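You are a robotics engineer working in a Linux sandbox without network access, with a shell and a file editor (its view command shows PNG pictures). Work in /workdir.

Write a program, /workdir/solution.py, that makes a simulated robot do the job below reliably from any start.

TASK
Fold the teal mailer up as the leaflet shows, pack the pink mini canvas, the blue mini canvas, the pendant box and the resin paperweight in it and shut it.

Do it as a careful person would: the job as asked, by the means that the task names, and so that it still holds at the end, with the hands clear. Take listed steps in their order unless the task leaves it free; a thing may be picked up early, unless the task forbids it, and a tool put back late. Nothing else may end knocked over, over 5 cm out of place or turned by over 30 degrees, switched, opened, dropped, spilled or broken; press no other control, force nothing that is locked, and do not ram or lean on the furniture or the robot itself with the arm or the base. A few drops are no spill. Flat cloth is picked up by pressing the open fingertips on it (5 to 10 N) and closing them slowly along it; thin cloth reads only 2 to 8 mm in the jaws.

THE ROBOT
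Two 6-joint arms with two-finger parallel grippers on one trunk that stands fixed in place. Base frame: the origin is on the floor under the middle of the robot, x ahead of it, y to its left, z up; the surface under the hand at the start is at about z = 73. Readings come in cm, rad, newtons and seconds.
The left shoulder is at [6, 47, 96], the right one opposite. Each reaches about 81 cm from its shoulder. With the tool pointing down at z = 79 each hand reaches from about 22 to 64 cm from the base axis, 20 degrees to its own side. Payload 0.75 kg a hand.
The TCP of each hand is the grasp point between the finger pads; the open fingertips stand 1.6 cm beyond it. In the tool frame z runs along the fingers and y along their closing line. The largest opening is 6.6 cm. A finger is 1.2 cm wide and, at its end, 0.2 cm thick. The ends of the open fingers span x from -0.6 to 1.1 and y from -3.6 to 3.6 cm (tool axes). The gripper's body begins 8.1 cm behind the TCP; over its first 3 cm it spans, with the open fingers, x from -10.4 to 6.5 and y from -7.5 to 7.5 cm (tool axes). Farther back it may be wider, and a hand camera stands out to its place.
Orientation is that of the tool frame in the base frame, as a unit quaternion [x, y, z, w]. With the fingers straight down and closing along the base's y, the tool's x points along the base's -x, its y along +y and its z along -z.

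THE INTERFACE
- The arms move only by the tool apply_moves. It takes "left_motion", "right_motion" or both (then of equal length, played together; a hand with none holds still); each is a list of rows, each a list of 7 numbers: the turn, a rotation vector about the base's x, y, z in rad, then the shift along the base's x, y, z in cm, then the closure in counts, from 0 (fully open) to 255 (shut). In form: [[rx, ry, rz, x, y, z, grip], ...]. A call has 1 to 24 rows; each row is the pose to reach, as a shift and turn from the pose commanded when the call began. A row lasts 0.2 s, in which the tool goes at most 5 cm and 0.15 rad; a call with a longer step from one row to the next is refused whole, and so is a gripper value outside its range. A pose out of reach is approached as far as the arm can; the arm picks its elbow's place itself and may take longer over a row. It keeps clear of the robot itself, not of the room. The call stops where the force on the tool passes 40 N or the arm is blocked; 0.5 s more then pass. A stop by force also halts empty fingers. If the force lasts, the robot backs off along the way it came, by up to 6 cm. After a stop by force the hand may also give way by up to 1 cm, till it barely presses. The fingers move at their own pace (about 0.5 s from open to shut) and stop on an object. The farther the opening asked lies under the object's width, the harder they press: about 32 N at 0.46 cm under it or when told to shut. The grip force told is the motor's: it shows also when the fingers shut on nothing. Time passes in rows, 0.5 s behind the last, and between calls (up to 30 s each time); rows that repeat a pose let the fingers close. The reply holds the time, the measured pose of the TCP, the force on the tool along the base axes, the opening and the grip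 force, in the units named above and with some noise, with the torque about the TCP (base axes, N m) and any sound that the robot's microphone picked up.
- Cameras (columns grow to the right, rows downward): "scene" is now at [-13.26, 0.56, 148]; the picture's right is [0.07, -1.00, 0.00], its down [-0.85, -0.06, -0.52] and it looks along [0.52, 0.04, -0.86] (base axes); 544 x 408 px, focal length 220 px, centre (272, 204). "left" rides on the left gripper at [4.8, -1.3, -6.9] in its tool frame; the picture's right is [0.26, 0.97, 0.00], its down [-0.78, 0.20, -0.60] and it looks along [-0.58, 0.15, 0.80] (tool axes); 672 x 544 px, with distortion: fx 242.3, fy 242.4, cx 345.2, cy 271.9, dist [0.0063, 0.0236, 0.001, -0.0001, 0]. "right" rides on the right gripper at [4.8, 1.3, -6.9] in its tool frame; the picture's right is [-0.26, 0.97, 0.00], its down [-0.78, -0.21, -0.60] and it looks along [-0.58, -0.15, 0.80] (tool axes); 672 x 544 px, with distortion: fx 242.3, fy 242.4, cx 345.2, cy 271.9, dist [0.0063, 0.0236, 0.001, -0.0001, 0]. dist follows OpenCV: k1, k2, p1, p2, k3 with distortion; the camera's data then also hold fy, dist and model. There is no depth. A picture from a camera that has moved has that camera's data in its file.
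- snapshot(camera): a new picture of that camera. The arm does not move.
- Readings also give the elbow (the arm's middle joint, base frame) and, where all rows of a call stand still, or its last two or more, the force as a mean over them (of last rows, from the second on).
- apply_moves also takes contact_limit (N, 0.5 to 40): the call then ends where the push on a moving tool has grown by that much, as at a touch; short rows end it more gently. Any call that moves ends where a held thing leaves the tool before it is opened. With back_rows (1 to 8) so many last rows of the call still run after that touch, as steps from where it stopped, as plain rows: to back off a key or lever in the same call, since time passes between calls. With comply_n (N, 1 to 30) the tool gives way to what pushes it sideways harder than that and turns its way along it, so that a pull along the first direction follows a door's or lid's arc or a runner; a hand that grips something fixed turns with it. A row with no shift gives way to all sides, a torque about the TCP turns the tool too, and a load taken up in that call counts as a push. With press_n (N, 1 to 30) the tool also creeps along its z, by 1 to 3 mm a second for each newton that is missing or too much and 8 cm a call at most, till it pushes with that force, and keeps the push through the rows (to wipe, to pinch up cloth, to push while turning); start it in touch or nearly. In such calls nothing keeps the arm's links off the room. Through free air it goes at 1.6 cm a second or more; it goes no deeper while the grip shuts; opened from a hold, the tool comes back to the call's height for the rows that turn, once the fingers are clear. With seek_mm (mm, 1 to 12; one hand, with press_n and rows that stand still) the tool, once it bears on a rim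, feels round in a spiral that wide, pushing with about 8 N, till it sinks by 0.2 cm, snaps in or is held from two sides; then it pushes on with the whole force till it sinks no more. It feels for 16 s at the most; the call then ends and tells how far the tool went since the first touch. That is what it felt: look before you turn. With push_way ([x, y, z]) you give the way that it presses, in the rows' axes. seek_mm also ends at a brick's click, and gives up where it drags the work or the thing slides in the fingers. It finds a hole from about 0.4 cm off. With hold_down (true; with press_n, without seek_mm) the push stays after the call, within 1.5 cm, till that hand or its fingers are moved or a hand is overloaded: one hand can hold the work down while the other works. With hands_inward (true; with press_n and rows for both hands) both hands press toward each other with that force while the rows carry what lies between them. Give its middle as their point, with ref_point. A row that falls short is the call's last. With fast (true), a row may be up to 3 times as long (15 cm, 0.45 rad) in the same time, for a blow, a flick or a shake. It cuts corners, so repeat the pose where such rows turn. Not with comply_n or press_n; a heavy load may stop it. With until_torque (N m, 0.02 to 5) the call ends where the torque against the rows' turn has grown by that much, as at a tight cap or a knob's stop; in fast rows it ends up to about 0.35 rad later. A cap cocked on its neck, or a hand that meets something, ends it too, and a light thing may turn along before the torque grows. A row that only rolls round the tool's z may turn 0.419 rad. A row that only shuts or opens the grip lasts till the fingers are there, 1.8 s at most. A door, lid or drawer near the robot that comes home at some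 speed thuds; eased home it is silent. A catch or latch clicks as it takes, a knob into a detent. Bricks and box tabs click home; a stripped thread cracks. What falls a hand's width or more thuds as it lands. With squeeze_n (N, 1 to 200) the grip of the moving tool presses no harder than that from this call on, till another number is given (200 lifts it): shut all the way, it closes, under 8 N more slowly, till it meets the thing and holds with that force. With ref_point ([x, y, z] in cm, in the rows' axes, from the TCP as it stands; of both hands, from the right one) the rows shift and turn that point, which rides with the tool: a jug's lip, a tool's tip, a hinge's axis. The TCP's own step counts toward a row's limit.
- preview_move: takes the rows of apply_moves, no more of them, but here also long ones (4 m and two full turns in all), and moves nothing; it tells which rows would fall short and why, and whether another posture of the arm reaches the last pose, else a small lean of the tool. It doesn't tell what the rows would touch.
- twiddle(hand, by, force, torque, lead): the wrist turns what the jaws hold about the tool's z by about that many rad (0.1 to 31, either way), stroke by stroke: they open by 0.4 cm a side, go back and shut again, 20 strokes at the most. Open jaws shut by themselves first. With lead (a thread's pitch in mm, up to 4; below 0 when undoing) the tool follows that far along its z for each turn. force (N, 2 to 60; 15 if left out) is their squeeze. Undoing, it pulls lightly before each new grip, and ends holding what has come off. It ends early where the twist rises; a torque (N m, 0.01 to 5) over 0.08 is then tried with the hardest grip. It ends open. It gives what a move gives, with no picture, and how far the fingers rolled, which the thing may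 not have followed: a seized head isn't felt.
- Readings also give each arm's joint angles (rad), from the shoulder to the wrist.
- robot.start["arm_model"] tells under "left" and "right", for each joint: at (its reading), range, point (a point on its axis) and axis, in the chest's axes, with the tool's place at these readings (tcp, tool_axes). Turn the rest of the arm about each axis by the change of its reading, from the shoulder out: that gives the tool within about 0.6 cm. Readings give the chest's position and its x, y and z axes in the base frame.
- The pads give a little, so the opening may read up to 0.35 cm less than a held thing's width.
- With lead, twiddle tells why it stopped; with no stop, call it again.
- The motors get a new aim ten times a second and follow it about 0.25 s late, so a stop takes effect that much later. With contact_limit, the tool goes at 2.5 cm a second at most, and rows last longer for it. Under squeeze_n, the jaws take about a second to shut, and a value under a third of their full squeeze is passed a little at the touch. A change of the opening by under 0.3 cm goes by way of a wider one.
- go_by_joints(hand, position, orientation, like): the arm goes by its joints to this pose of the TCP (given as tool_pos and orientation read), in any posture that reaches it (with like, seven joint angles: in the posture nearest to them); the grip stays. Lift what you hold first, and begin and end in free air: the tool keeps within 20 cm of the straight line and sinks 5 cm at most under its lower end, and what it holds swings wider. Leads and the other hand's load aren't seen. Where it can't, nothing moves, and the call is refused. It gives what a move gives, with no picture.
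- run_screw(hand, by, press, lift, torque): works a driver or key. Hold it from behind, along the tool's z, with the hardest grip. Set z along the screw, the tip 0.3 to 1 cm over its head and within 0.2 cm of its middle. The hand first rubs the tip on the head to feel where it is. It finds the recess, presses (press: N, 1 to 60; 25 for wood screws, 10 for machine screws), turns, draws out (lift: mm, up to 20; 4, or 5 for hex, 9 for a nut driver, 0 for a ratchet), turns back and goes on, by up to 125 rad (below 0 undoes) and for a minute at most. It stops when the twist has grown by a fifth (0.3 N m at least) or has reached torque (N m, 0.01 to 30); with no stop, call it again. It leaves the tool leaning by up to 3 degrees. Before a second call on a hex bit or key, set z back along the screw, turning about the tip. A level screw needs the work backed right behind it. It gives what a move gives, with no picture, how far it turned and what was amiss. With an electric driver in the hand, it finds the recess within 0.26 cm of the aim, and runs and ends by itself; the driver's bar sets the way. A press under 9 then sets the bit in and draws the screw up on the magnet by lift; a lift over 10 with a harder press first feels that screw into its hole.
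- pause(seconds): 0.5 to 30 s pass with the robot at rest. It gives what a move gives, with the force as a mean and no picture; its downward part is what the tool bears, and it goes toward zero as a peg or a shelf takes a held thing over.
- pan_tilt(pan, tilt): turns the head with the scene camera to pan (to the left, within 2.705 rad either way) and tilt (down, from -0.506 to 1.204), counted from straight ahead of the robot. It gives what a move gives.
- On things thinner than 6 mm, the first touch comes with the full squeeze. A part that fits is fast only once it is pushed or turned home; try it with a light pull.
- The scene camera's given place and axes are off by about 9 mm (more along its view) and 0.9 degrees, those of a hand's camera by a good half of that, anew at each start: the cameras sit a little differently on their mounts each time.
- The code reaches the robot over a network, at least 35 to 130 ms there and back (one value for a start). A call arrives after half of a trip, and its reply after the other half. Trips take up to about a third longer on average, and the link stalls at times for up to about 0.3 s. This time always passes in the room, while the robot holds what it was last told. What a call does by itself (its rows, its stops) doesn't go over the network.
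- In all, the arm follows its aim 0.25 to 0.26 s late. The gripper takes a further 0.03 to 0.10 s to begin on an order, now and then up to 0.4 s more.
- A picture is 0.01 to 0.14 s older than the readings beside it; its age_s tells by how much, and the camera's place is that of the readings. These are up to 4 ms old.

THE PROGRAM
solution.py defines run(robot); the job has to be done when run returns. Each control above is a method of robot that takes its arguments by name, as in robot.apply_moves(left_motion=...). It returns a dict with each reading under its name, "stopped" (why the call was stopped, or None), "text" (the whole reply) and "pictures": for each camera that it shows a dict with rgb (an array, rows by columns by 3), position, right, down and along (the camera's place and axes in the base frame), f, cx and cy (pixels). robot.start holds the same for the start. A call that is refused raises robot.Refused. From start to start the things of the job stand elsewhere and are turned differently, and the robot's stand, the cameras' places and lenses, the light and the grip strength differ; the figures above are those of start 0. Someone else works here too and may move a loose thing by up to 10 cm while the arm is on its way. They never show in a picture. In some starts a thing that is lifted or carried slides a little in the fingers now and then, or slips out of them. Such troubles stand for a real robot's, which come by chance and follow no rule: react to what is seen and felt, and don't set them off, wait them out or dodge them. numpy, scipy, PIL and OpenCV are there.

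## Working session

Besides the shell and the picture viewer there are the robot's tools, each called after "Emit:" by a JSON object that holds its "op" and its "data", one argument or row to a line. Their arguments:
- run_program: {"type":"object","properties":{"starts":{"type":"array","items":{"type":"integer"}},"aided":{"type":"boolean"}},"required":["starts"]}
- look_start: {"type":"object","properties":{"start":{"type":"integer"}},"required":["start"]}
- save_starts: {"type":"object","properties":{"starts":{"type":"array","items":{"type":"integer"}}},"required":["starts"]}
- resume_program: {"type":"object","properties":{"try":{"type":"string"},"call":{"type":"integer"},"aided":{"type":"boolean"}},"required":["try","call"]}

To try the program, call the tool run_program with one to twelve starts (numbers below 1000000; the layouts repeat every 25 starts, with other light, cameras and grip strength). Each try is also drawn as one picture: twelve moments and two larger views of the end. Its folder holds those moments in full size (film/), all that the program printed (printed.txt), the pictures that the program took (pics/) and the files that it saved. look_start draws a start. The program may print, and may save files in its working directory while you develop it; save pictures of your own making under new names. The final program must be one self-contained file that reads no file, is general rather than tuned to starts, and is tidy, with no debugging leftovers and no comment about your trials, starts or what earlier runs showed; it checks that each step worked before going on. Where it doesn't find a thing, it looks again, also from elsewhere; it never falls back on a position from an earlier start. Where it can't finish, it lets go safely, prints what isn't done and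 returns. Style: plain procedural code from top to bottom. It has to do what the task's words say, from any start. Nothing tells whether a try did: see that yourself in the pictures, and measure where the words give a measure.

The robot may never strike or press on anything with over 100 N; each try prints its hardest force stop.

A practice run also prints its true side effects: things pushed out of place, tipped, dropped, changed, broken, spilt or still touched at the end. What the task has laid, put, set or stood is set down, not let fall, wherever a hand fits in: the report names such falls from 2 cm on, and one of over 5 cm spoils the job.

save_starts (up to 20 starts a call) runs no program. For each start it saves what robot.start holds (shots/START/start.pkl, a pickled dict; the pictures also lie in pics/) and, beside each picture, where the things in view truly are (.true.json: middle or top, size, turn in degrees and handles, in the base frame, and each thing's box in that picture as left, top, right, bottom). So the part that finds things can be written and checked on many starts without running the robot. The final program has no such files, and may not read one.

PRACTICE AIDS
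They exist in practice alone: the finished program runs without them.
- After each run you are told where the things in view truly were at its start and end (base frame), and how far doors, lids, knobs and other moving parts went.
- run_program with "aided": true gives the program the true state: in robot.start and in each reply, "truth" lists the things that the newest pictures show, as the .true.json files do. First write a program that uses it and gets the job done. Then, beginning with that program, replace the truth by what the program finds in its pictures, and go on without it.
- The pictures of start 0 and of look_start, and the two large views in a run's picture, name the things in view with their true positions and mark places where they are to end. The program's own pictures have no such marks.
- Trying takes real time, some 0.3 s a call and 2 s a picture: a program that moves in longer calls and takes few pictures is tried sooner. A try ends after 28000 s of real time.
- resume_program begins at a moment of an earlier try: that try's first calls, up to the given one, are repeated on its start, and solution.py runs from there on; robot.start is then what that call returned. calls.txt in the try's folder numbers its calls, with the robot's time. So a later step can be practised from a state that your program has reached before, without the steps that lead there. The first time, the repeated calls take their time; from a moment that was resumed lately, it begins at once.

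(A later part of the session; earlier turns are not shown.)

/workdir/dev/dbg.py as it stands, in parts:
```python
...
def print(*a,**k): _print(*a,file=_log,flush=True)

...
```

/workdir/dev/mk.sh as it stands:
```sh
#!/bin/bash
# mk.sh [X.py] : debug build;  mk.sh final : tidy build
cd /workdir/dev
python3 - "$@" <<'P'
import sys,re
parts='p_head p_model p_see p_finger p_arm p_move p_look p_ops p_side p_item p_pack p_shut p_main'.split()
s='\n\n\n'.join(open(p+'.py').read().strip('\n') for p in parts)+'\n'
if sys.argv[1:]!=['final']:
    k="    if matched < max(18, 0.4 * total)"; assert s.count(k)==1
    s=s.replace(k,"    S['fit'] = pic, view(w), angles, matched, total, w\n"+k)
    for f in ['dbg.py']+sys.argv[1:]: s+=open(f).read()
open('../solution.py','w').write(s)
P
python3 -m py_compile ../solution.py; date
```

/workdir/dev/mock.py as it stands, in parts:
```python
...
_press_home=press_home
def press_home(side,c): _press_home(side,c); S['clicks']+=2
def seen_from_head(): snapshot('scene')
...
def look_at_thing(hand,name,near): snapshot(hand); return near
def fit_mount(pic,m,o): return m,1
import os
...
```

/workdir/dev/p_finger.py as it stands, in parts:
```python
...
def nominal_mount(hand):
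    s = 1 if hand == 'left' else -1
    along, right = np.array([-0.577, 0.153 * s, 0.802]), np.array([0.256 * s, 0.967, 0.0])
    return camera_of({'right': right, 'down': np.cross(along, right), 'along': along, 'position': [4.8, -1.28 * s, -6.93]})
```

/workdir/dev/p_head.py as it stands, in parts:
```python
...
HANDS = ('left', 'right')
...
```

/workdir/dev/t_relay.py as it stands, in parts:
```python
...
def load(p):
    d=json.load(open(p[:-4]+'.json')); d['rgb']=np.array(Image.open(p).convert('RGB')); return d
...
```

```bash
cd /workdir/dev; cat p_pack.py p_shut.py p_main.py dbg.py
```

```text
# ---------------------------------------------------------------- packing
# name -> where its top is to be in the mailer frame: the canvases side by side, the small things on them
BERTHS = {'pink canvas': (-3.1, 0.2, 1.88), 'blue canvas': (3.1, 0.2, 1.88), 'pendant box': (-3.0, 0.2, 3.68), 'paperweight': (3.0, 0.2, 3.68)}
SYMMETRY = {'pink canvas': 180, 'blue canvas': 180, 'pendant box': 90, 'paperweight': 30}
LEAST_COLOUR = {'pink canvas': 0.03, 'blue canvas': 0.09, 'pendant box': 0.2, 'paperweight': 0.06}


def hold_of(name, way, pitch):
    """The tool's pose on a thing, in the frame of its top face, with the wrist leaning toward the camera's side by pitch."""
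    turn = turn_about(UP, way) @ frame(-UP, [-1, 0, 0]) @ turn_about([0, 1, 0], -pitch)
    return pose(turn, UP * (0.4 - THINGS[name][2]) - turn @ tip_of())


def covered(pic, place, radii):
    """The share of some rings round a place on the table at which a picture of the head's camera does not show the bare table."""
    rings = np.array([(r * cosine(a), r * sine(a), 0) for r in radii for a in range(0, 360, 20)])
    colour = sample(channels(pic)['white'], project(pic, camera_of(pic), (rings + [*place[:2], TABLE])[None]))[0]
    return np.mean((colour.min(1) < 0.72) | (np.ptp(colour, axis=1) > 0.15))


def see_thing(name):
    """A thing's pose, on the board or on the bare table, and the picture of the head's camera that shows it; or None."""
    for pan, tilt in ((0.0, 0.98), (-0.35, 0.9), (0.45, 0.95)):
        note(S['robot'].pan_tilt(pan=pan, tilt=tilt))
        pic = snapshot('scene')
        spot, share = spot_thing(name, pic, camera_of(pic), (45, 4), (23, 44), TABLE + THINGS[name][2] + BOARD / 2)
        if share > LEAST_COLOUR[name]:
            T = fit_thing(name, pic, camera_of(pic), spot)[0]
            T[2, 3] = TABLE + THINGS[name][2] + BOARD * (covered(pic, T[:2, 3] + (0.8, 0), [5.2]) > 0.35)
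            return T, pic
    return None, pic


def look_at_thing(hand, name, near):
    """A thing's pose as a hand's camera shows it, turned as nearly as its shape allows like the pose expected; or None."""
    pic = snapshot(hand)
    cam = true_pose(hand) @ S['mount'][hand]
    spot, share = spot_thing(name, pic, cam, near[:2, 3], (12, 12), near[2, 3])
    T, match = fit_thing(name, pic, cam, spot, 0.4, yaw_of(near), 0.2 * (SYMMETRY[name] == 180))
    if share < LEAST_COLOUR[name] or match < 0.4:
        return None
    period = SYMMETRY[name]
    turn = 0 if name == 'paperweight' else (yaw_of(T) - yaw_of(near) + period / 2) % period - period / 2
    return pose(turn_about(UP, yaw_of(near) + turn), [*T[:2, 3], near[2, 3]])


def holds(hand, name):
    return abs(S['now'][hand + '_grip_width'] - THINGS[name][0]) < 0.7


def reach_of(hand, T):
    """How far the wrist is from the shoulder."""
    return np.linalg.norm(T[:3, 3] - 20 * T[:3, 2] - S['chain'][hand]['points'][1])


def choose_hold(name, T):
    """The hand and the hold that take a thing most easily. The left hand with a pitch of 25 can pack it straight away."""
    best = np.inf, None
    for cost, hand, pitch, skew in ((0, 'left', 25, 0), (1.0, 'right', 25, 0), (1.3, 'right', 38, 0), (1.4, 'left', 38, 0),
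                                    (1.8, 'right', 38, 18), (1.8, 'right', 38, -18), (1.9, 'left', 38, 18), (1.9, 'left', 38, -18)):
        for way in range(skew, 360 + skew, SYMMETRY[name]):
            grasp = T @ hold_of(name, way, pitch)
            if cost < best[0] and reach_of(hand, grasp) < 61:
                ease = cost + strain(hand, [shifted(grasp, 5 * UP), grasp]) + 0.02 * max(0, reach_of(hand, grasp) - 50)
                best = min(best, (ease, (hand, way, pitch)), key=lambda b: b[0])
    return best[1]


def let_go(hand, opening, rise=6):
    unpinch(hand, opening)
    move(hand, shifted(aim_of(hand), rise * UP))


def take_thing(hand, name, T, hold):
    """Looks at a thing from just above, grasps and lifts it. Gives the pose at which it was last seen, or None, and whether the hand has it."""
    S['shift'][hand], S['twist'][hand] = np.zeros(3), S['usual'][hand]
    travel(hand, shifted(T @ hold, 5 * UP), grip=0, then=[T @ hold])
    seen = look_at_thing(hand, name, T)
    if seen is None or apart(seen, T) > 8 or strain(hand, [seen @ hold]) > 3.5:
        return seen, False
    if apart(seen, T) > 1.5:
        move(hand, shifted(seen @ hold, 4 * UP))
        again = look_at_thing(hand, name, seen)
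        seen = seen if again is None else again
    grasp = seen @ hold
    move(hand, shifted(grasp, 2.2 * UP))
    settle(hand, shifted(grasp, 2.2 * UP))
    move(hand, grasp, step=1.2)
    settle(hand, grasp, 0.3, 1)
    move(hand, *[aim_of(hand)] * 6, grip=255, squeeze_n=20, touching=True)
    if holds(hand, name):
        move(hand, shifted(grasp, 3.2 * UP))
    if holds(hand, name):
        return seen, True
    let_go(hand, 6.6)
    return None, False


def set_down(hand, name, T, opening):
    """Lowers what the hand holds till the tool is at a pose, and lets go. Tells whether the hand still had it there."""
    move(hand, shifted(T, 1.5 * UP), step=2.5)
    settle(hand, shifted(T, 1.5 * UP))
    move(hand, shifted(T, -0.2 * UP), step=1, touching=True)
    had = holds(hand, name)
    let_go(hand, opening, 8)
    return had


def relay_place(hand, name, hold, pic, error):
    """A clear place on the table where this hand can set a thing down and the left hand can easily take it.
    error is how far things truly lie from where the picture of the head's camera shows them."""
    shoulder = S['chain'][hand]['points'][1]
    options = []
    for x in np.arange(30.0, 54, 1.5):
        for y in np.arange(-6.0, 19, 1.5):
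            place = np.array([x, y, TABLE + THINGS[name][2]])
            facing = np.degrees(np.arctan2(*(shoulder - place)[1::-1]) - np.arctan2(hold[1, 0], hold[0, 0]))
            crowded = 60 * covered(pic, place - error, (0, 2.5, 4.5, 6)) + 0.3 * max(0, y - 11) + 0.5 * max(0, 34 - x)
            for turn in (0, -40, 40):
                T = pose(turn_about(UP, facing + turn), place)
                far = min(reach_of('left', T @ hold_of(name, way, 25)) for way in range(0, 360, SYMMETRY[name]))
                options.append((crowded + abs(turn) / 80 + np.interp([reach_of(hand, T @ hold) - 1, far], (54, 58, 78), (0, 3, 100)).sum(), T))
    return min(options, key=lambda o: o[0])[1]


def berth_of(name):
    return S['mailer'] @ pose(np.eye(3), BERTHS[name])


def lies_inside(T):
    return T is not None and (np.abs((np.linalg.inv(S['mailer']) @ T)[:2, 3]) < (7, 4.5)).all()


def stow(name):
    """Carries what the left hand holds into the mailer. Tells whether it then lies there."""
    hold = hold_of(name, 0, 25)

    def over(x, y):
        return S['mailer'] @ pose(np.eye(3), [x, y, 7.6 + THINGS[name][2]]) @ hold

    travel('left', over(15, -7), TABLE + 6, then=[over(*BERTHS[name][:2]), berth_of(name) @ hold])
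    if not (holds('left', name) and see_mailer({'back': 2, 'lid': 2})):
        return False
    if apart(aim_of('left'), over(15, -7)) > 5:
        travel('left', over(15, -7), TABLE + 6, then=[over(*BERTHS[name][:2]), berth_of(name) @ hold])
    move('left', over(*BERTHS[name][:2]))
    look('left', {'back': 2, 'lid': 2})
    if not (holds('left', name) and set_down('left', name, berth_of(name) @ hold, THINGS[name][0] + 0.75)):
        return False
    move('left', over(BERTHS[name][0], -2), grip=0)
    return see_mailer({'back': 2, 'lid': 2}) and lies_inside(look_at_thing('left', name, berth_of(name)))


def pack(name):
    """Puts a thing into the mailer. What the left hand cannot take as it lies is first set down nearer to it."""
    if not station(44, 37, -65, 4):
        return False
    T = None
    for attempt in range(6):
        if T is None:
            if attempt or true_pose('left')[1, 3] < 22:
                park('left')
            park('right')
            (T, pic), error = see_thing(name), None
            if T is None or lies_inside(T):
                return T is not None
        choice = choose_hold(name, T)
        if choice is None:
            return False
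        hand, way, pitch = choice
        if hand == 'left' or true_pose('left')[1, 3] < 28:
            park('right' if hand == 'left' else 'left')
        hold = hold_of(name, way, pitch)
        seen, held = take_thing(hand, name, T, hold)
        if error is None and seen is not None:
            error = (seen - T)[:3, 3] * (np.linalg.norm((seen - T)[:3, 3]) < 4.5)
        if not held:
            T = seen
        elif (hand, pitch) == ('left', 25):
            if stow(name):
                return True
            T = None
        else:
            T = relay_place(hand, name, hold, pic, error)
            travel(hand, shifted(T @ hold, 4.3 * UP), TABLE + 6, then=[T @ hold])
            T = T if holds(hand, name) and set_down(hand, name, T @ hold, 6.6) else None
    return False


# ---------------------------------------------------------------- the wings, the tuck flap and the lid
GENTLY = {'touching': True, 'step': 1.2, 'turn': 0.07}


def on_rim(height, back=0.0, dive=19):
    """The right tool's pose with its shut fingers over the top of the right wall, reaching straight out from the shoulder."""
    point = (S['mailer'] @ [9.5, -3, 6.3 + height, 1])[:3]
    out = unit((point - S['shift']['right'] - S['chain']['right']['points'][0]) * (1, 1, 0))
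    turn = frame(out * cosine(dive) - UP * sine(dive), np.cross(UP, out)) @ S['twist']['right']
    return pose(turn, point - back * out - turn @ [1.2, 0, -0.2])


def pin_down():
    """Holds the mailer down by its right wall with the right hand. Tells whether the hand bears on it."""
    if not (travel('right', on_rim(9, 14, 55), TABLE + 14, grip=255) and move('right', on_rim(4, 6))):
        return False
    look('right', None, 0.1, 1.5)
    move('right', on_rim(2))
    settle('right', on_rim(2))
    move('right', on_rim(-3), step=1, touching=True)
    return true_pose('right')[2, 3] - aim_of('right')[2, 3] > 1.6


def unpin():
    """Takes the right hand off the wall."""
    move('right', on_rim(2), touching=True)
    rebase('right')
    move('right', on_rim(4, 6), on_rim(9, 14, 55))


def on_card(name, spot, slant, s, angles, back=0.0):
    """The tool's pose with its tips at a spot of a panel, some creases being at other angles than now.
    The fingers come from the blank's lid end, slanted toward its x."""
    turns, shifts = fold({**S['angles'], **angles})
    k, out = NAMES.index(name), np.array([sine(slant), cosine(slant), 0])
    return at(turns[k] @ (np.array([*spot, 0]) + back * out) + shifts[k], turns[k] @ frame(-out, s * UP), tip_of())


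def crease_flap(name, spot, slants, crease, peak, rest, seconds):
    """Pinches a flap of the lid, bends a crease to the peak, holds it there and eases it back. Tells whether the flap was held all the way."""
    def way(s, slant):
        return [on_card(name, spot, slant, s, {}, 6)] + [on_card(name, spot, slant, s, {crease: a}) for a in np.linspace(angle_of(crease), peak, 5)]

    def on(angle, back=0.0):
        return on_card(name, spot, slant, s, {crease: angle}, back)

    s, slant = min([(s, slant) for s in (1, -1) for slant in slants], key=lambda c: strain('left', way(*c)))
    if not come_to(lambda: way(s, slant), {name: 6, 'lid': 4}):
        return False
    start = angle_of(crease)
    move('left', on(start, 4), on(start), grip=counts(4.5))
    held = pinch('left', on(start))
    if held:
        move('left', *[on(a) for a, in stepwise([[start], [peak]])], touching=True, turn=0.09)
        held = has_card('left') and apart(true_pose('left'), on(peak)) < 4
        wait(seconds)
        move('left', *[on(a) for a, in stepwise([[peak], [rest]])], touching=True, turn=0.09)
        S['angles'][crease] = rest
    unpinch('left')
    move('left', on(angle_of(crease), 7))
    return held


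def fold_wing(side):
    """Bends a wing of the lid inward while the other hand holds the mailer."""
    name = 'wing' + side
    if not station(*((39, 27, 97) if side == 'R' else (43, 25, -88)), 2):
        return False
    yaw = yaw_of(S['mailer'])
    if side == 'R':
        done = hold_lid('L') and crease_flap(name, (11.4, 18.6), [56], name, 150, 100, 24)
        leave_lid()
    else:
        done = pin_down() and crease_flap(name, (-11.4, 18.6), [-60], name, 153, 100, 24)
        unpin()
    park('right')
    travel('left', overview(), TABLE + 17)
    S['angles'][name] = 85 if done else 48
    return see_mailer({name: 3 if done else 48, 'lid': 4}) and done and abs(wrap(yaw_of(S['mailer']) - yaw)) < 20


def fold_tuck():
    """Bends the tuck flap only so far that it will still spring against the front wall and keep the lid shut."""
    done = station(43, 33, -28) and crease_flap('tuck', (0, 25.7), [0, 15, -15], 'tuck', 112, 56, 0.5)
    return see_mailer({'tuck': 24, 'lid': 6}) and done and angle_of('tuck') > 30


def on_lid(back, lid, point, turn, tip):
    """The tool's pose that puts a tip at a point, both point and turn being given as on the flat blank and riding with the lid."""
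    turns, shifts = fold({'back': back, 'lid': lid})
    k = NAMES.index('lid')
    return at(turns[k] @ point + shifts[k], turns[k] @ turn, tip)


def cupping(s, back, lid, tuck, lean):
    """The pose and grip that put one fingertip on the lid's back and the other on the tuck flap's, the hand leaning toward the lid's back."""
    tip = np.array([0, 23.15 + 3.5 * cosine(tuck) + 0.14 * sine(tuck), 3.5 * sine(tuck) - 0.14 * cosine(tuck)])
    along, closing = np.array([0, -cosine(lean), sine(lean)]), np.array([0, sine(lean), cosine(lean)])
    opening = np.clip((tip[2] + 0.14) / closing[2] + np.interp(tuck, (70, 100), (1.2, 0)), 0, 6.6)
    return on_lid(back, lid, tip, frame(along, s * closing), tip_of(s, opening)), counts(opening)


def on_top(s, lid, lean, opening):
    """The pose and grip that keep one fingertip on the lid's back while the other swings clear of the tuck flap."""
    turn = frame([0, -cosine(lean), sine(lean)], s * np.array([0, sine(lean), cosine(lean)]))
    return on_lid(90, lid, np.array([0, 19.6, -0.14]), turn, tip_of(-s, opening)), counts(opening)


def follows(way):
    """Takes the left hand along a way of poses and grips, and goes on where the card has merely shifted between its fingers."""
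    for _ in range(4):
        if play({'left': way}, **GENTLY):
            return apart(true_pose('left'), aim_of('left')) < 2
        if 'left the tool' not in str(S['now']['stopped']):
            break
        way = way[np.argmin([apart(T, true_pose('left')) for T, _ in way]):]
    return False


def lid_is_shut(s):
    """Takes the hand off the lid and looks at it from the front."""
    lift_off('left', 8, grip=0)
    S['angles'].update(back=90, lid=20, tuck=60)
    travel('left', at([0, -14, 16], frame([0, 1, -0.9], [s, 0, 0]), tip_of()), TABLE + 22)
    S['angles'].update(lid=90, tuck=90)
    if look('left', {'lid': 78}) and angle_of('lid') > 84:
        return True
    S['angles'].update(lid=min(angle_of('lid'), 55), tuck=50)
    see_mailer({'lid': 42, 'tuck': 24})
    return angle_of('lid') > 84


def shut_lid():
    """Pinches lid and tuck flap together to a wedge, leads the flap in behind the front wall, then presses the lid home."""
    def stops():
        back, lid, tuck = angle_of('back'), angle_of('lid'), angle_of('tuck')
        return [(back, lid, tuck - 10, 25), (back, lid, 80, 30), (back, lid + 6, 108, 33), (back, lid + 8, 128, 28),
                (90, max(lid + 12, 24), 128, 28), (90, 72, 128, 28)]

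    def way(s):
        return [cupping(s, *stop)[0] for stop in stops()]

    def poised(back):
        T = way(s)[0]
        return shifted(T, -back * T[:3, 2])

    if not station(43, 34, -26, 4):
        return False
    s = better_way_round(way)
    if not come_to(lambda: [poised(5)] + way(s), {'tuck': 6, 'lid': 4}):
        return False
    move('left', poised(1.5), grip=cupping(s, *stops()[0])[1])
    look('left', {'tuck': 4, 'lid': 3}, 0.8)
    settle('left', poised(0.3), 0.15)
    if follows([cupping(s, *stop) for stop in stops()[:1] + stepwise(stops(), 5)]):
        release = [(72, 28, 3.4), (73, 45, 3.4), (75, 58, 4), (78, 70, 5.2), (81, 80, 6.6), (96, 88, 6.6)]
        follows([on_top(s, *stop) for stop in stepwise(release, 4)])
        wait(15)
    return lid_is_shut(s)


def press_lid():
    """Presses down a lid whose tuck flap is already in."""
    s = better_way_round(lambda s: [on_top(s, lid, 88, 6.6)[0] for lid in (50, 96)])
    if travel('left', on_top(s, 50, 88, 6.6)[0], TABLE + 17, grip=0):
        follows([on_top(s, lid, 88, 6.6) for lid in range(50, 97, 2)])
        wait(15)
    return lid_is_shut(s)


def close_mailer():
    """Shuts the lid from wherever it stands. If it hangs half down, its flap has missed, and it is first taken back up."""
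    if angle_of('lid') > 64:
        return press_lid()
    if angle_of('lid') > 40:
        crease_flap('tuck', (-6.3, 25.2), [-60, -75], 'lid', -15, 5, 2)
        see_mailer({'lid': 48, 'tuck': 24})
    return angle_of('lid') <= 40 and (angle_of('tuck') > 36 or fold_tuck()) and shut_lid()


# ---------------------------------------------------------------- the job
def job():
    """The steps in their order: what each is, and the call that does it and tells whether it worked."""
    return [('find the mailer', find_mailer),
            ('fold the front wall up', fold_front),
            ('fold the back wall up and its right ear in', fold_back),
            ('fold the left back ear in', fold_ear, 'bearL'),
            ('fold the left front ear in', fold_ear, 'fearL'),
            ('fold the right front ear in', fold_ear, 'fearR'),
            ('raise the side walls', crease_sides),
            ('lock the right side wall', close_side, 'R'),
            ('lock the left side wall', close_side, 'L'),
            ('bend the right wing of the lid', fold_wing, 'R'),
            ('bend the left wing of the lid', fold_wing, 'L'),
            *[('pack the ' + name, pack, name) for name in THINGS],
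            ('shut the lid', close_mailer)]


def clear_hands():
    """Sets down whatever a hand still holds, and takes both hands away."""
    for hand in HANDS:
        if S['grip'][hand] and S['now'][hand + '_grip_width'] > 3.5 and S['now'][hand + '_grip_force'] > 5:
            T = aim_of(hand)
            move(hand, shifted(T, UP * (TABLE + 1 - T[2, 3])), contact_limit=8)
        if S['grip'][hand]:
            unpinch(hand, 6.6)
        park(hand)


def run(robot):
    begin(robot)
    steps = job()
    try:
        park('right')
        while steps and any(steps[0][1](*steps[0][2:]) for _ in range(4)):
            steps.pop(0)
    except robot.Refused as refusal:
        print('A move was refused:', refusal)
    clear_hands()
    print('Not done: ' + ', '.join(step[0] for step in steps) if steps else 'The mailer is folded, packed and shut.')
import pickle,time,os
np.set_printoptions(precision=2,suppress=True,linewidth=200)
TR={}
def where(hand, tip): return (np.linalg.inv(S['mailer']) @ true_pose(hand) @ [*tip, 1])[:3]
_note=note
def note(r):
    for e in r.get('truth',[]): TR[e['name']]=e
    if 'truth' in r: S['truth']=r['truth']
    if 'heard' in r.get('text',''): print('   HEARD',NC[0],[l for l in r['text'].split('\n') if 'heard' in l])
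    if r.get('stopped'): print('  STOP',NC[0],str(r['stopped'])[:130])
    elif 'text' in r:
        x=[l for l in extra(r) if 'heard' not in l]
        if x: print('   TEXT',NC[0],x)
    return _note(r)
SHORT={'front wall':'front','back wall':'back','lid':'lid','tuck flap':'tuck'}
for _s,_S in (('left','L'),('right','R')):
    for _a,_b in (('front ear','fear'),('back ear','bear'),('outer wall','outer'),('wall top','top'),('inner wall','inner'),('lid wing','wing')): SHORT[_s+' '+_a]=_b+_S
def tangles(cur=True):
    return {SHORT[e['name'][12:]]:e['now'] for e in (S.get('truth',[]) if cur else TR.values()) if 'now' in e}
def fmt(d,lim=1.5): return ' '.join(f"{n}={a:.0f}" for n,a in sorted(d.items()) if abs(a)>=lim)
def angs():
    m=TR.get('teal mailer'); s='' if m is None else f"{m['centre']} y{m['yaw']:.0f} t{m['tilt']:.0f} "
    return s+fmt(tangles())
def extra(r):
    return [l[:260] for l in r['text'].split('\n') if not any(l.startswith(k) for k in ('t:','left_','right_','chest','head','left joints','right joints','stops so','stopped in','taken'))]
def show(tag,h='left',tip=None):
    r=S['now']; tip=tip_of() if tip is None else tip
    print(f"{NC[0]} {tag} {h[0]} {where(h,tip).round(1)} F{np.array(r[h+'_ft_force']).round(0)} w{r[h+'_grip_width']:.1f} | {angs()}",*extra(r))
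def true_mailer():
    m=TR['teal mailer']; S['mailer']=flat_pose(*m['centre'][:2],m['yaw'])
_look=look; NL=[0]
def look(hand,*a,**k):
    t=time.process_time(); M0=S['mailer']; A0=dict(S['angles']); g0=np.linalg.inv(M0)@true_pose(hand)@S['mount'][hand]
    ok=_look(hand,*a,**k); pic,cam,ang,n,tot,w=S['fit']; M=S['mailer']; m=TR.get('teal mailer'); ta=tangles()
    e='' if m is None else f"err {M[:2,3]-m['centre'][:2]} {wrap(yaw_of(M)-m['yaw']):.1f}"
    d=' '.join(f"{q}={v:.0f}"+(f"({ta[q]:.0f})" if q in ta else '') for q,v in ang.items() if q in ((a[0] if a else k.get('loose')) or {}))
    print(f"{NC[0]} look{NL[0]} {hand[0]} {'ok' if ok else 'FAIL'} {n}/{tot} {e} {d} tw{np.degrees(w[3:6]).round(1)} sh{w[6:].round(1)} {time.process_time()-t:.1f}s")
    pickle.dump(dict(pic={q:v for q,v in pic.items() if q not in('white','teal','light','is_teal','grid','bright')},guess=g0,before=A0,cam=cam,angles=ang,args=(a,k),truth=tangles(False),hand=hand,ok=ok),open(f'look{NL[0]:03d}.pkl','wb')); NL[0]+=1
    if not ok and CHEAT:
        snapshot('scene'); true_mailer(); S['angles'].update(tangles()); return True
    return ok
CHEAT=False
NC=[0]
class Spy:
    def __init__(s,r): s.r=r; s.start=r.start; s.Refused=r.Refused
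    def __getattr__(s,n):
        def f(**k):
            NC[0]+=1
            try: r=getattr(s.r,n)(**k)
            except s.Refused as e: print('  REFUSED',NC[0],n,str(e)[:200]); raise
            if n=='go_by_joints': print('  joints',NC[0],k['hand'],np.degrees(k['like']).round(),'->',np.degrees(r[k['hand']+'_joint angles']).round(),'t',S['now']['t'],r['t'])
            return r
        return f
def checkpoint(name):
    print('CHECKPOINT',name,NC[0],'t',S['now']['t'])
    pickle.dump(({k:v for k,v in S.items() if k not in('robot','now','fit')},NC[0],TR),open(f'cp_{name}.pkl','wb'))
def restore(robot,path):
    st,NC[0],tr=pickle.load(open(path,'rb')); S['clicks']=0; S.update(st); TR.update(tr); S['robot']=Spy(robot); note(robot.start); S.setdefault('usual',dict(S['twist'])); S.setdefault('looked',{'left':joints('left')}); S.setdefault('clicks',0)
_print=print; _log=open('log.txt','a')
def print(*a,**k): _print(*a,file=_log,flush=True)

def rep(t,tip=None,cam='left',h='left'):
    snapshot(cam); show(t,h,tip=tip)
def both(t,tip=None,side='L'):
    a={}
    if S['grip']['right']>200: snapshot('right'); a=tangles()
    snapshot('left'); a.update(tangles()); r=S['now']; m=TR['teal mailer']
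    print(f"{NC[0]} {t} {where('left',corner() if tip is None else tip).round(1)} F{np.array(r['left_ft_force']).round(0)} R{np.array(r['right_ft_force']).round(0)} w{r['left_grip_width']:.2f} | {m['centre']} y{m['yaw']:.0f} t{m['tilt']:.0f}",' '.join(f'{k}={v:.1f}' for k,v in sorted(a.items()) if k in('front','back','lid') or k[-1]==side))
def thing_truth(name):
    e=TR.get({'pink canvas':'pink mini canvas','blue canvas':'blue mini canvas','paperweight':'resin paperweight'}.get(name,name))
    return None if e is None else (e['centre'][:2],e['foot_top_z'][1],e['yaw'],e['tilt'])
def lidrep(t):
    a={}
    for c in ('scene','left'): snapshot(c); a.update(tangles())
    r=S['now']; m=TR['teal mailer']
    print(f"{NC[0]} {t} F{np.array(r['left_ft_force']).round(0)} e{(S['mailer'][:3,:3].T@gap(true_pose('left'),aim_of('left'))[3:]).round(1)}{np.degrees(S['mailer'][:3,:3].T@gap(true_pose('left'),aim_of('left'))[:3]).round(0)} w{r['left_grip_width']:.2f} | {m['centre']} y{m['yaw']:.0f} t{m['tilt']:.0f}",' '.join(f'{k}={v:.1f}' for k,v in sorted(a.items()) if k in('front','back','lid','tuck','wingL','wingR')))

import sys,traceback
T0=time.time(); LIMIT=2900
class Enough(Exception): pass
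_play=play
def play(ways,*a,**k):
    if time.time()-T0>LIMIT: raise Enough()
    ok=_play(ways,*a,**k); f=sys._getframe(1); names=[]
    while f and len(names)<2:
        if f.f_code.co_name not in('move','wrapped','<genexpr>','play'): names.append(f.f_code.co_name)
        f=f.f_back
    h=list(ways)[0]; r=S['now']
    if 'mailer' in S: print(f"  {NC[0]} t{r['t']:.0f} {'<'.join(names)} {h[0]} {where(h,tip_of()).round(1)} e{apart(true_pose(h),list(ways.values())[0][-1][0]):.1f} F{np.array(r[h+'_ft_force']).round(0)} w{r[h+'_grip_width']:.2f} | {angs()}")
    return ok
STEPN={}
def _wrap(name,cp):
    f=globals()[name]
    def wrapped(*a,**k):
        tag=name+''.join('_'+x.replace(' ','') for x in a if isinstance(x,str))
        if cp:
            STEPN[tag]=STEPN.get(tag,-1)+1; checkpoint(tag+str(STEPN[tag]))
        else: print('>',NC[0],tag,*[np.round(x,1) for x in a if isinstance(x,(int,float))])
        r=f(*a,**k)
        M=S.get('mailer')
        print('##' if cp else '<',NC[0],tag,'->',r if not isinstance(r,(np.ndarray,tuple)) else 'val',f"t{S['now']['t']:.0f} wall{time.time()-T0:.0f}",'' if M is None else f"M{M[:2,3]} {yaw_of(M):.0f}",fmt(S['angles']) if cp else '')
        if cp: print('## true',fmt(tangles(False)))
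        return r
    globals()[name]=wrapped
for _n in 'fold_front fold_back fold_ear crease_sides close_side fold_wing pack fold_tuck shut_lid'.split(): _wrap(_n,True)
for _n in 'find_mailer drag lift_edge scoop_up take_flap carry station come_to work_ear hold_lid lock_side pin_down crease_flap take_thing stow lid_is_shut'.split(): _wrap(_n,False)
_see_thing=see_thing
def see_thing(name):
    T,pic=_see_thing(name); print('   scene',name,None if T is None else (T[:3,3],round(yaw_of(T))),'true',thing_truth(name)); return T,pic
_look_at_thing=look_at_thing
def look_at_thing(hand,name,near):
    T=_look_at_thing(hand,name,near); print('   thing',hand,name,None if T is None else (T[:3,3],round(yaw_of(T))),'true',thing_truth(name)); return T
_choose_hold=choose_hold
def choose_hold(name,T):
    c=_choose_hold(name,T); print('   choice',c); return c
_square_up=square_up
def square_up(seen,trust):
    m=TR.get('teal mailer'); b=yaw_of(S['mailer']); _square_up(seen,trust)
    if m: print(f"   square hand {wrap(b-m['yaw']):.1f} head",None if seen is None else round(wrap(yaw_of(seen)-m['yaw']),1),'err',S['mailer'][:2,3]-m['centre'][:2])
def go_on(first=0,last=99,tries=2):
    steps=job()[first:last]
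    try:
        while steps and any(steps[0][1](*steps[0][2:]) for _ in range(tries)): steps.pop(0)
        print('### END',len(steps),'left',[s[0] for s in steps[:1]],'t',S['now']['t'])
        if not steps and last==99: clear_hands(); snapshot('scene'); print('### FINAL',angs())
    except Exception: print('### CRASH',traceback.format_exc())
def run(robot):
    begin(Spy(robot)); note(robot.start); park('right'); go_on()
```

```bash
cd /workdir/dev; sed -i "s/def press_home(side,c): _press_home(side,c)/def press_home(side,c,p,m): _press_home(side,c,p,m)/; s/def fit_mount(pic,m,o): return m,1/_fit_mount=fit_mount\ndef fit_mount(pic,m,o): return m/" mock.py; head -20 off.py; ./mk.sh final; (timeout 100 python3 mock.py 4 &  timeout 100 python3 mock.py 14; wait) 2>&1 | tail -20
cat > t_fm.py <<'E'
exec(open('/workdir/dev/off.py').read())
import importlib
new=fit_mount
g={}
exec('\n'.join(open('/workdir/dev/old87/'+p+'.py').read() for p in 'p_head p_model p_see p_finger p_arm p_move'.split()),g)
for n in (0,4,14,101):
    st=pickle.load(open(f'/workdir/shots/{n}/start.pkl','rb'))
    for h in HANDS:
        a=new(dict(st['pictures'][h]),nominal_mount(h),st[h+'_grip_width']); b=g['fit_mount'](dict(st['pictures'][h]),nominal_mount(h),st[h+'_grip_width'])
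        b=b[0] if isinstance(b,tuple) else b
        print(n,h,np.abs(a-b).max())
E
python3 t_fm.py
```

```text
import pickle
for f in 'p_head p_model p_see p_finger p_arm p_move p_look p_ops p_side p_item p_pack p_shut p_main'.split(): exec(open(f'/workdir/dev/{f}.py').read())
np.set_printoptions(precision=2,suppress=True,linewidth=200)
def cp(path):
    st,_,tr=pickle.load(open('/workdir/runs/'+path+'.pkl','rb')); S.update(st); return tr
def _box(x,y,z,d=0.9):
    g=np.array(np.meshgrid(*[np.linspace(a,b,int((b-a)/d)+2) for a,b in (x,y,z)],indexing='ij')).reshape(3,-1).T
    lo,hi=g.min(0),g.max(0); return g[((g==lo)|(g==hi)).any(1)]
PARTS={'rail':_box((-2,2.3),(-7.5,7.5),(-11.7,-8.1)),'cube':_box((4,6.5),(-2.3,2.3),(-10,-7)),'wrist':_box((-2.5,2.5),(-2.5,2.5),(-24,-11.7)),
 'box':_box((-2.2,2.2),(-2.3,2.3),(-1.6,1.6))@turn_about([0,1,0],-30).T+[-8.5,0,-10.9]}
def finger_points(w,s):
    P=[]
    for t in np.arange(0,9.7,0.5):
        x0,x1=max(-0.2-0.03*t-0.3*max(0,t-3),-1.8),min(0.85+0.21*t,1.9); y1=min(0.2+0.416*t,3.1)
        P+=[(x,s*(w/2+y),1.64-t) for x in np.linspace(x0,x1,4) for y in np.linspace(0,y1,4)]
    return np.array(P)
FAR=[cv2.distanceTransform((CHART!=k).astype(np.uint8),cv2.DIST_L2,5)/20 for k in range(len(NAMES))]
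def clearance(T,angles,w=0.3,skip=(),skip_fingers=()):
    """T: tool pose in the mailer frame -> sorted list of (gap, part, panel)"""
    out=[]; sh=fold(angles)
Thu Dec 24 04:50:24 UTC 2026
The mailer is folded, packed and shut.
14 t 956 calls 533 pics 101 swings 2 bad []
The mailer is folded, packed and shut.
4 t 1054 calls 595 pics 109 swings 4 bad []
0 left 0.0
0 right 0.0
4 left 0.0
4 right 0.0
14 left 0.0
14 right 0.0
101 left 0.0
101 right 0.0
```

```bash
cd /workdir/dev; ./mk.sh
```

```text
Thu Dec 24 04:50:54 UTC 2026
```

Emit:
{"op": "run_program", "data": {
  "starts": [51,53,55,57,58,59,60,62,63,64,70,74],
  "aided": true
}}

```text
start 51: the program ran to its end; ended at 1517 s after 739 calls; force stops 2, the hardest at 52 N; side effects: none; picture: runs/091_start51/film.png
truly, at the start (base frame, cm): teal mailer middle [39.3, 13.7, 73.1], turned -19.0 degrees; pink mini canvas middle [57.5, -25.8, 74.9], turned 79.0 degrees; teal mailer inside top [39.4, 14.1, 73.3], turned -19.0 degrees; blue mini canvas middle [59.1, -17.7, 74.9], turned 72.0 degrees; pendant box middle [46.9, -22.9, 75.0], turned 69.0 degrees; resin paperweight middle [48.5, -14.8, 75.0], turned 75.0 degrees; teal mailer front wall middle [36.4, 5.4, 73.1], turned to 0.0 degrees (shut 90.0, open 0.0); teal mailer left front ear middle [25.0, 9.5, 73.1], turned to -0.0 degrees (shut 90.0, open 0.0); teal mailer left outer wall middle [27.3, 17.9, 73.1], turned to -0.0 degrees (shut 90.0, open 0.0); teal mailer left wall top middle [24.2, 19.0, 73.1], turned to -0.0 degrees (shut 90.0, open 0.0); order board middle [52.7, -20.3, 73.5], turned 75.0 degrees; teal mailer back wall middle [42.2, 22.0, 73.1], turned to -0.0 degrees (shut 90.0, open 0.0); teal mailer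 left inner wall middle [21.2, 20.0, 73.1], turned to 0.0 degrees (shut 90.0, open 0.0); teal mailer right front ear middle [47.9, 1.5, 73.1], turned to -0.0 degrees (shut 90.0, open 0.0); teal mailer left back ear middle [30.7, 25.9, 73.1], turned to 0.0 degrees (shut 90.0, open 0.0); teal mailer right outer wall middle [51.3, 9.5, 73.1], turned to -0.0 degrees (shut 90.0, open 0.0)
truly, at the end (base frame, cm): teal mailer middle [42.1, 33.3, 73.1], turned -26.0 degrees; teal mailer front wall middle [39.4, 27.9, 76.0], turned to 88.0 degrees (shut 90.0, open 0.0); teal mailer tuck flap middle [39.6, 28.3, 75.9], turned to 88.6 degrees (shut 90.0, open 0.0); teal mailer lid middle [42.1, 33.4, 78.7], turned to 91.0 degrees (shut 90.0, open 0.0); teal mailer right front ear middle [49.1, 26.1, 76.0], turned to 89.5 degrees (shut 90.0, open 0.0); teal mailer right wall top middle [50.6, 29.2, 79.0], turned to 84.2 degrees (shut 90.0, open 0.0); teal mailer right lid wing middle [49.9, 29.5, 76.6], turned to 89.0 degrees (shut 90.0, open 0.0); teal mailer left front ear middle [32.0, 34.4, 76.0], turned to 89.5 degrees (shut 90.0, open 0.0); teal mailer left wall top middle [33.5, 37.5, 79.0], turned to 80.1 degrees (shut 90.0, open 0.0); teal mailer right inner wall middle [50.3, 29.3, 76.2], turned to 95.1 degrees (shut 90.0, open 0.0); teal mailer right outer wall middle [50.9, 29.0, 76.1], turned to 89.5 degrees (shut 90.0, open 0.0); teal mailer left lid wing middle [34.2, 37.1, 76.6], turned to 89.0 degrees (shut 90.0, open 0.0); teal mailer left inner wall middle [33.8, 37.3, 76.2], turned to 99.1 degrees (shut 90.0, open 0.0); teal mailer left outer wall middle [33.2, 37.6, 76.1], turned to 89.6 degrees (shut 90.0, open 0.0); teal mailer back wall middle [44.6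, 38.6, 76.1], turned to 91.3 degrees (shut 90.0, open 0.0); purple poured coaster middle [46.5, -55.5, 73.4], turned -86.0 degrees
truly, parts that move: teal mailer front wall turns from 90 (shut) to 0 (open) degrees: 0 at the start, 0 to 140.3 on the way, 88 at the end; teal mailer left front ear turns from 90 (shut) to 0 (open) degrees: -0 at the start, -8.5 to 136 on the way, 89.5 at the end; teal mailer left outer wall turns from 90 (shut) to 0 (open) degrees: -0 at the start, -0 to 90.4 on the way, 89.6 at the end; teal mailer left wall top turns from 90 (shut) to 0 (open) degrees: -0 at the start, -0.1 to 92.5 on the way, 80.1 at the end; teal mailer back wall turns from 90 (shut) to 0 (open) degrees: -0 at the start, -0.2 to 134.5 on the way, 91.3 at the end; teal mailer left inner wall turns from 90 (shut) to 0 (open) degrees: 0 at the start, -0.1 to 110.4 on the way, 99.1 at the end; teal mailer right front ear turns from 90 (shut) to 0 (open) degrees: -0 at the start, -8.5 to 118.6 on the way, 89.5 at the end; teal mailer left back ear turns from 90 (shut) to 0 (open) degrees: 0 at the start, -2.1 to 123 on the way, 89.5 at the end

start 53: the program ran to its end; ended at 296 s after 175 calls; force stops 4, the hardest at 49 N; side effects: none; picture: runs/091_start53/film.png
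truly, at the start (base frame, cm): teal mailer middle [48.0, 30.5, 73.1], turned -29.0 degrees; pink mini canvas middle [45.8, -11.9, 74.9], turned -33.0 degrees; teal mailer inside top [48.2, 30.9, 73.3], turned -29.0 degrees; blue mini canvas middle [52.6, -16.4, 74.9], turned -40.0 degrees; pendant box middle [52.4, -3.1, 75.0], turned -43.0 degrees; resin paperweight middle [59.2, -7.7, 75.0], turned -37.0 degrees; order board middle [52.6, -9.5, 73.5], turned -37.0 degrees; teal mailer left front ear middle [33.2, 28.8, 73.1], turned to -0.0 degrees (shut 90.0, open 0.0); teal mailer front wall middle [43.8, 22.8, 73.1], turned to 0.0 degrees (shut 90.0, open 0.0); teal mailer left outer wall middle [36.8, 36.7, 73.1], turned to -0.0 degrees (shut 90.0, open 0.0); teal mailer left wall top middle [34.0, 38.2, 73.1], turned to -0.0 degrees (shut 90.0, open 0.0); teal mailer left inner wall middle [31.2, 39.8, 73.1], turned to 0.0 degrees (shut 90.0, open 0.0); teal mailer right front ear middle [54.4, 17.1, 73.1], turned to -0.0 degrees (shut 90.0, open 0.0); teal mailer left back ear middle [41.6, 44.0, 73.1], turned to 0.0 degrees (shut 90.0, open 0.0); teal mailer back wall middle [52.2, 38.3, 73.1], turned to -0.0 degrees (shut 90.0, open 0.0); teal mailer right outer wall middle [59.2, 24.4, 73.1], turned to -0.0 degrees (shut 90.0, open 0.0)
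truly, at the end (base frame, cm): teal mailer middle [34.9, 43.4, 73.2], turned -38.0 degrees; pink mini canvas middle [45.8, -11.9, 74.9], turned -33.0 degrees; teal mailer inside top [35.2, 43.7, 73.3], turned -38.0 degrees; blue mini canvas middle [52.6, -16.4, 74.9], turned -40.0 degrees; pendant box middle [52.4, -3.1, 75.0], turned -43.0 degrees; resin paperweight middle [59.2, -7.7, 75.0], turned -37.0 degrees; teal mailer front wall middle [31.0, 38.4, 76.0], turned to 79.3 degrees (shut 90.0, open 0.0); teal mailer left front ear middle [21.4, 45.8, 75.9], turned to -1.2 degrees (shut 90.0, open 0.0); teal mailer left outer wall middle [24.9, 51.3, 73.2], turned to 0.4 degrees (shut 90.0, open 0.0); teal mailer right front ear middle [40.5, 30.9, 75.9], turned to -1.2 degrees (shut 90.0, open 0.0); teal mailer back wall middle [40.4, 50.4, 73.2], turned to -0.3 degrees (shut 90.0, open 0.0); teal mailer right outer wall middle [45.0, 35.6, 73.2], turned to 0.1 degrees (shut 90.0, open 0.0); teal mailer left back ear middle [30.7, 57.7, 73.2], turned to 1.0 degrees (shut 90.0, open 0.0); teal mailer left inner wall middle [19.8, 55.2, 73.2], turned to -0.0 degrees (shut 90.0, open 0.0); teal mailer right wall top middle [47.5, 33.6, 73.2], turned to 0.1 degrees (shut 90.0, open 0.0); teal mailer right back ear middle [49.8, 42.8, 73.2], turned to 1.2 degrees (shut 90.0, open 0.0)
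truly, parts that move: teal mailer left front ear turns from 90 (shut) to 0 (open) degrees: -0 at the start, -7.7 to -0 on the way, -1.2 at the end; teal mailer front wall turns from 90 (shut) to 0 (open) degrees: 0 at the start, 0 to 140.5 on the way, 79.3 at the end; teal mailer left outer wall turns from 90 (shut) to 0 (open) degrees: -0 at the start, -0.5 to 0.7 on the way, 0.4 at the end; teal mailer left wall top turns from 90 (shut) to 0 (open) degrees: -0 at the start, -0.1 to -0 on the way, -0.1 at the end; teal mailer left inner wall turns from 90 (shut) to 0 (open) degrees: 0 at the start, 0 to 0 on the way, -0 at the end; teal mailer right front ear turns from 90 (shut) to 0 (open) degrees: -0 at the start, -7.7 to -0 on the way, -1.2 at the end; teal mailer left back ear turns from 90 (shut) to 0 (open) degrees: 0 at the start, 0 to 1 on the way, 1 at the end; teal mailer back wall turns from 90 (shut) to 0 (open) degrees: -0 at the start, -0.8 to 4.1 on the way, -0.3 at the end

start 55: the program ran to its end; ended at 1256 s after 610 calls; force stops 0; side effects: none; picture: runs/091_start55/film.png
truly, at the start (base frame, cm): teal mailer middle [42.1, 25.4, 73.1], turned -74.0 degrees; pink mini canvas middle [56.4, -18.2, 74.9], turned 97.0 degrees; teal mailer inside top [42.5, 25.5, 73.3], turned -74.0 degrees; blue mini canvas middle [55.4, -10.0, 74.9], turned 90.0 degrees; pendant box middle [45.4, -18.8, 75.0], turned 87.0 degrees; resin paperweight middle [44.5, -10.6, 75.0], turned 93.0 degrees; order board middle [50.2, -14.5, 73.5], turned 93.0 degrees; teal mailer right front ear middle [37.0, 11.4, 73.1], turned to -0.0 degrees (shut 90.0, open 0.0); teal mailer front wall middle [33.7, 23.0, 73.1], turned to 0.0 degrees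 (shut 90.0, open 0.0); teal mailer right inner wall middle [47.3, 6.9, 73.1], turned to 0.0 degrees (shut 90.0, open 0.0); teal mailer right outer wall middle [45.5, 13.1, 73.1], turned to -0.0 degrees (shut 90.0, open 0.0); teal mailer right wall top middle [46.4, 10.0, 73.1], turned to 0.0 degrees (shut 90.0, open 0.0); teal mailer right back ear middle [53.7, 16.0, 73.1], turned to 0.0 degrees (shut 90.0, open 0.0); teal mailer left front ear middle [30.5, 34.7, 73.1], turned to -0.0 degrees (shut 90.0, open 0.0); teal mailer back wall middle [50.6, 27.7, 73.1], turned to -0.0 degrees (shut 90.0, open 0.0); teal mailer left outer wall middle [38.7, 37.6, 73.1], turned to -0.0 degrees (shut 90.0, open 0.0)
truly, at the end (base frame, cm): teal mailer middle [43.9, 35.9, 73.1], turned -29.0 degrees; teal mailer left wall top middle [35.6, 40.5, 79.0], turned to 80.9 degrees (shut 90.0, open 0.0); teal mailer left outer wall middle [35.3, 40.7, 76.1], turned to 89.6 degrees (shut 90.0, open 0.0); teal mailer left inner wall middle [35.9, 40.3, 76.2], turned to 98.3 degrees (shut 90.0, open 0.0); teal mailer left front ear middle [34.0, 37.6, 76.0], turned to 89.5 degrees (shut 90.0, open 0.0); teal mailer back wall middle [46.8, 41.0, 76.1], turned to 91.3 degrees (shut 90.0, open 0.0); teal mailer lid middle [43.9, 35.9, 78.7], turned to 91.0 degrees (shut 90.0, open 0.0); purple poured coaster middle [56.5, -45.5, 73.4], turned -86.0 degrees; teal mailer tuck flap middle [41.2, 31.0, 75.9], turned to 88.6 degrees (shut 90.0, open 0.0); teal mailer front wall middle [41.1, 30.7, 76.0], turned to 89.0 degrees (shut 90.0, open 0.0); teal mailer right wall top middle [52.3, 31.3, 79.0], turned to 87.5 degrees (shut 90.0, open 0.0)
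truly, parts that move: teal mailer right front ear turns from 90 (shut) to 0 (open) degrees: -0 at the start, -13.5 to 133.5 on the way, 89.5 at the end; teal mailer front wall turns from 90 (shut) to 0 (open) degrees: 0 at the start, 0 to 142.7 on the way, 89 at the end; teal mailer right inner wall turns from 90 (shut) to 0 (open) degrees: 0 at the start, -0.1 to 110.8 on the way, 91.8 at the end; teal mailer right outer wall turns from 90 (shut) to 0 (open) degrees: -0 at the start, -0.1 to 90.5 on the way, 89.5 at the end; teal mailer right wall top turns from 90 (shut) to 0 (open) degrees: 0 at the start, -0.1 to 97.7 on the way, 87.5 at the end; teal mailer right back ear turns from 90 (shut) to 0 (open) degrees: 0 at the start, -12.2 to 140.7 on the way, 89.5 at the end; teal mailer left front ear turns from 90 (shut) to 0 (open) degrees: -0 at the start, -13.5 to 133.9 on the way, 89.5 at the end; teal mailer back wall turns from 90 (shut) to 0 (open) degrees: -0 at the start, -0.3 to 139.2 on the way, 91.3 at the end

start 57: the program ran to its end; ended at 1280 s after 640 calls; force stops 2, the hardest at 45 N; side effects: none; picture: runs/091_start57/film.png
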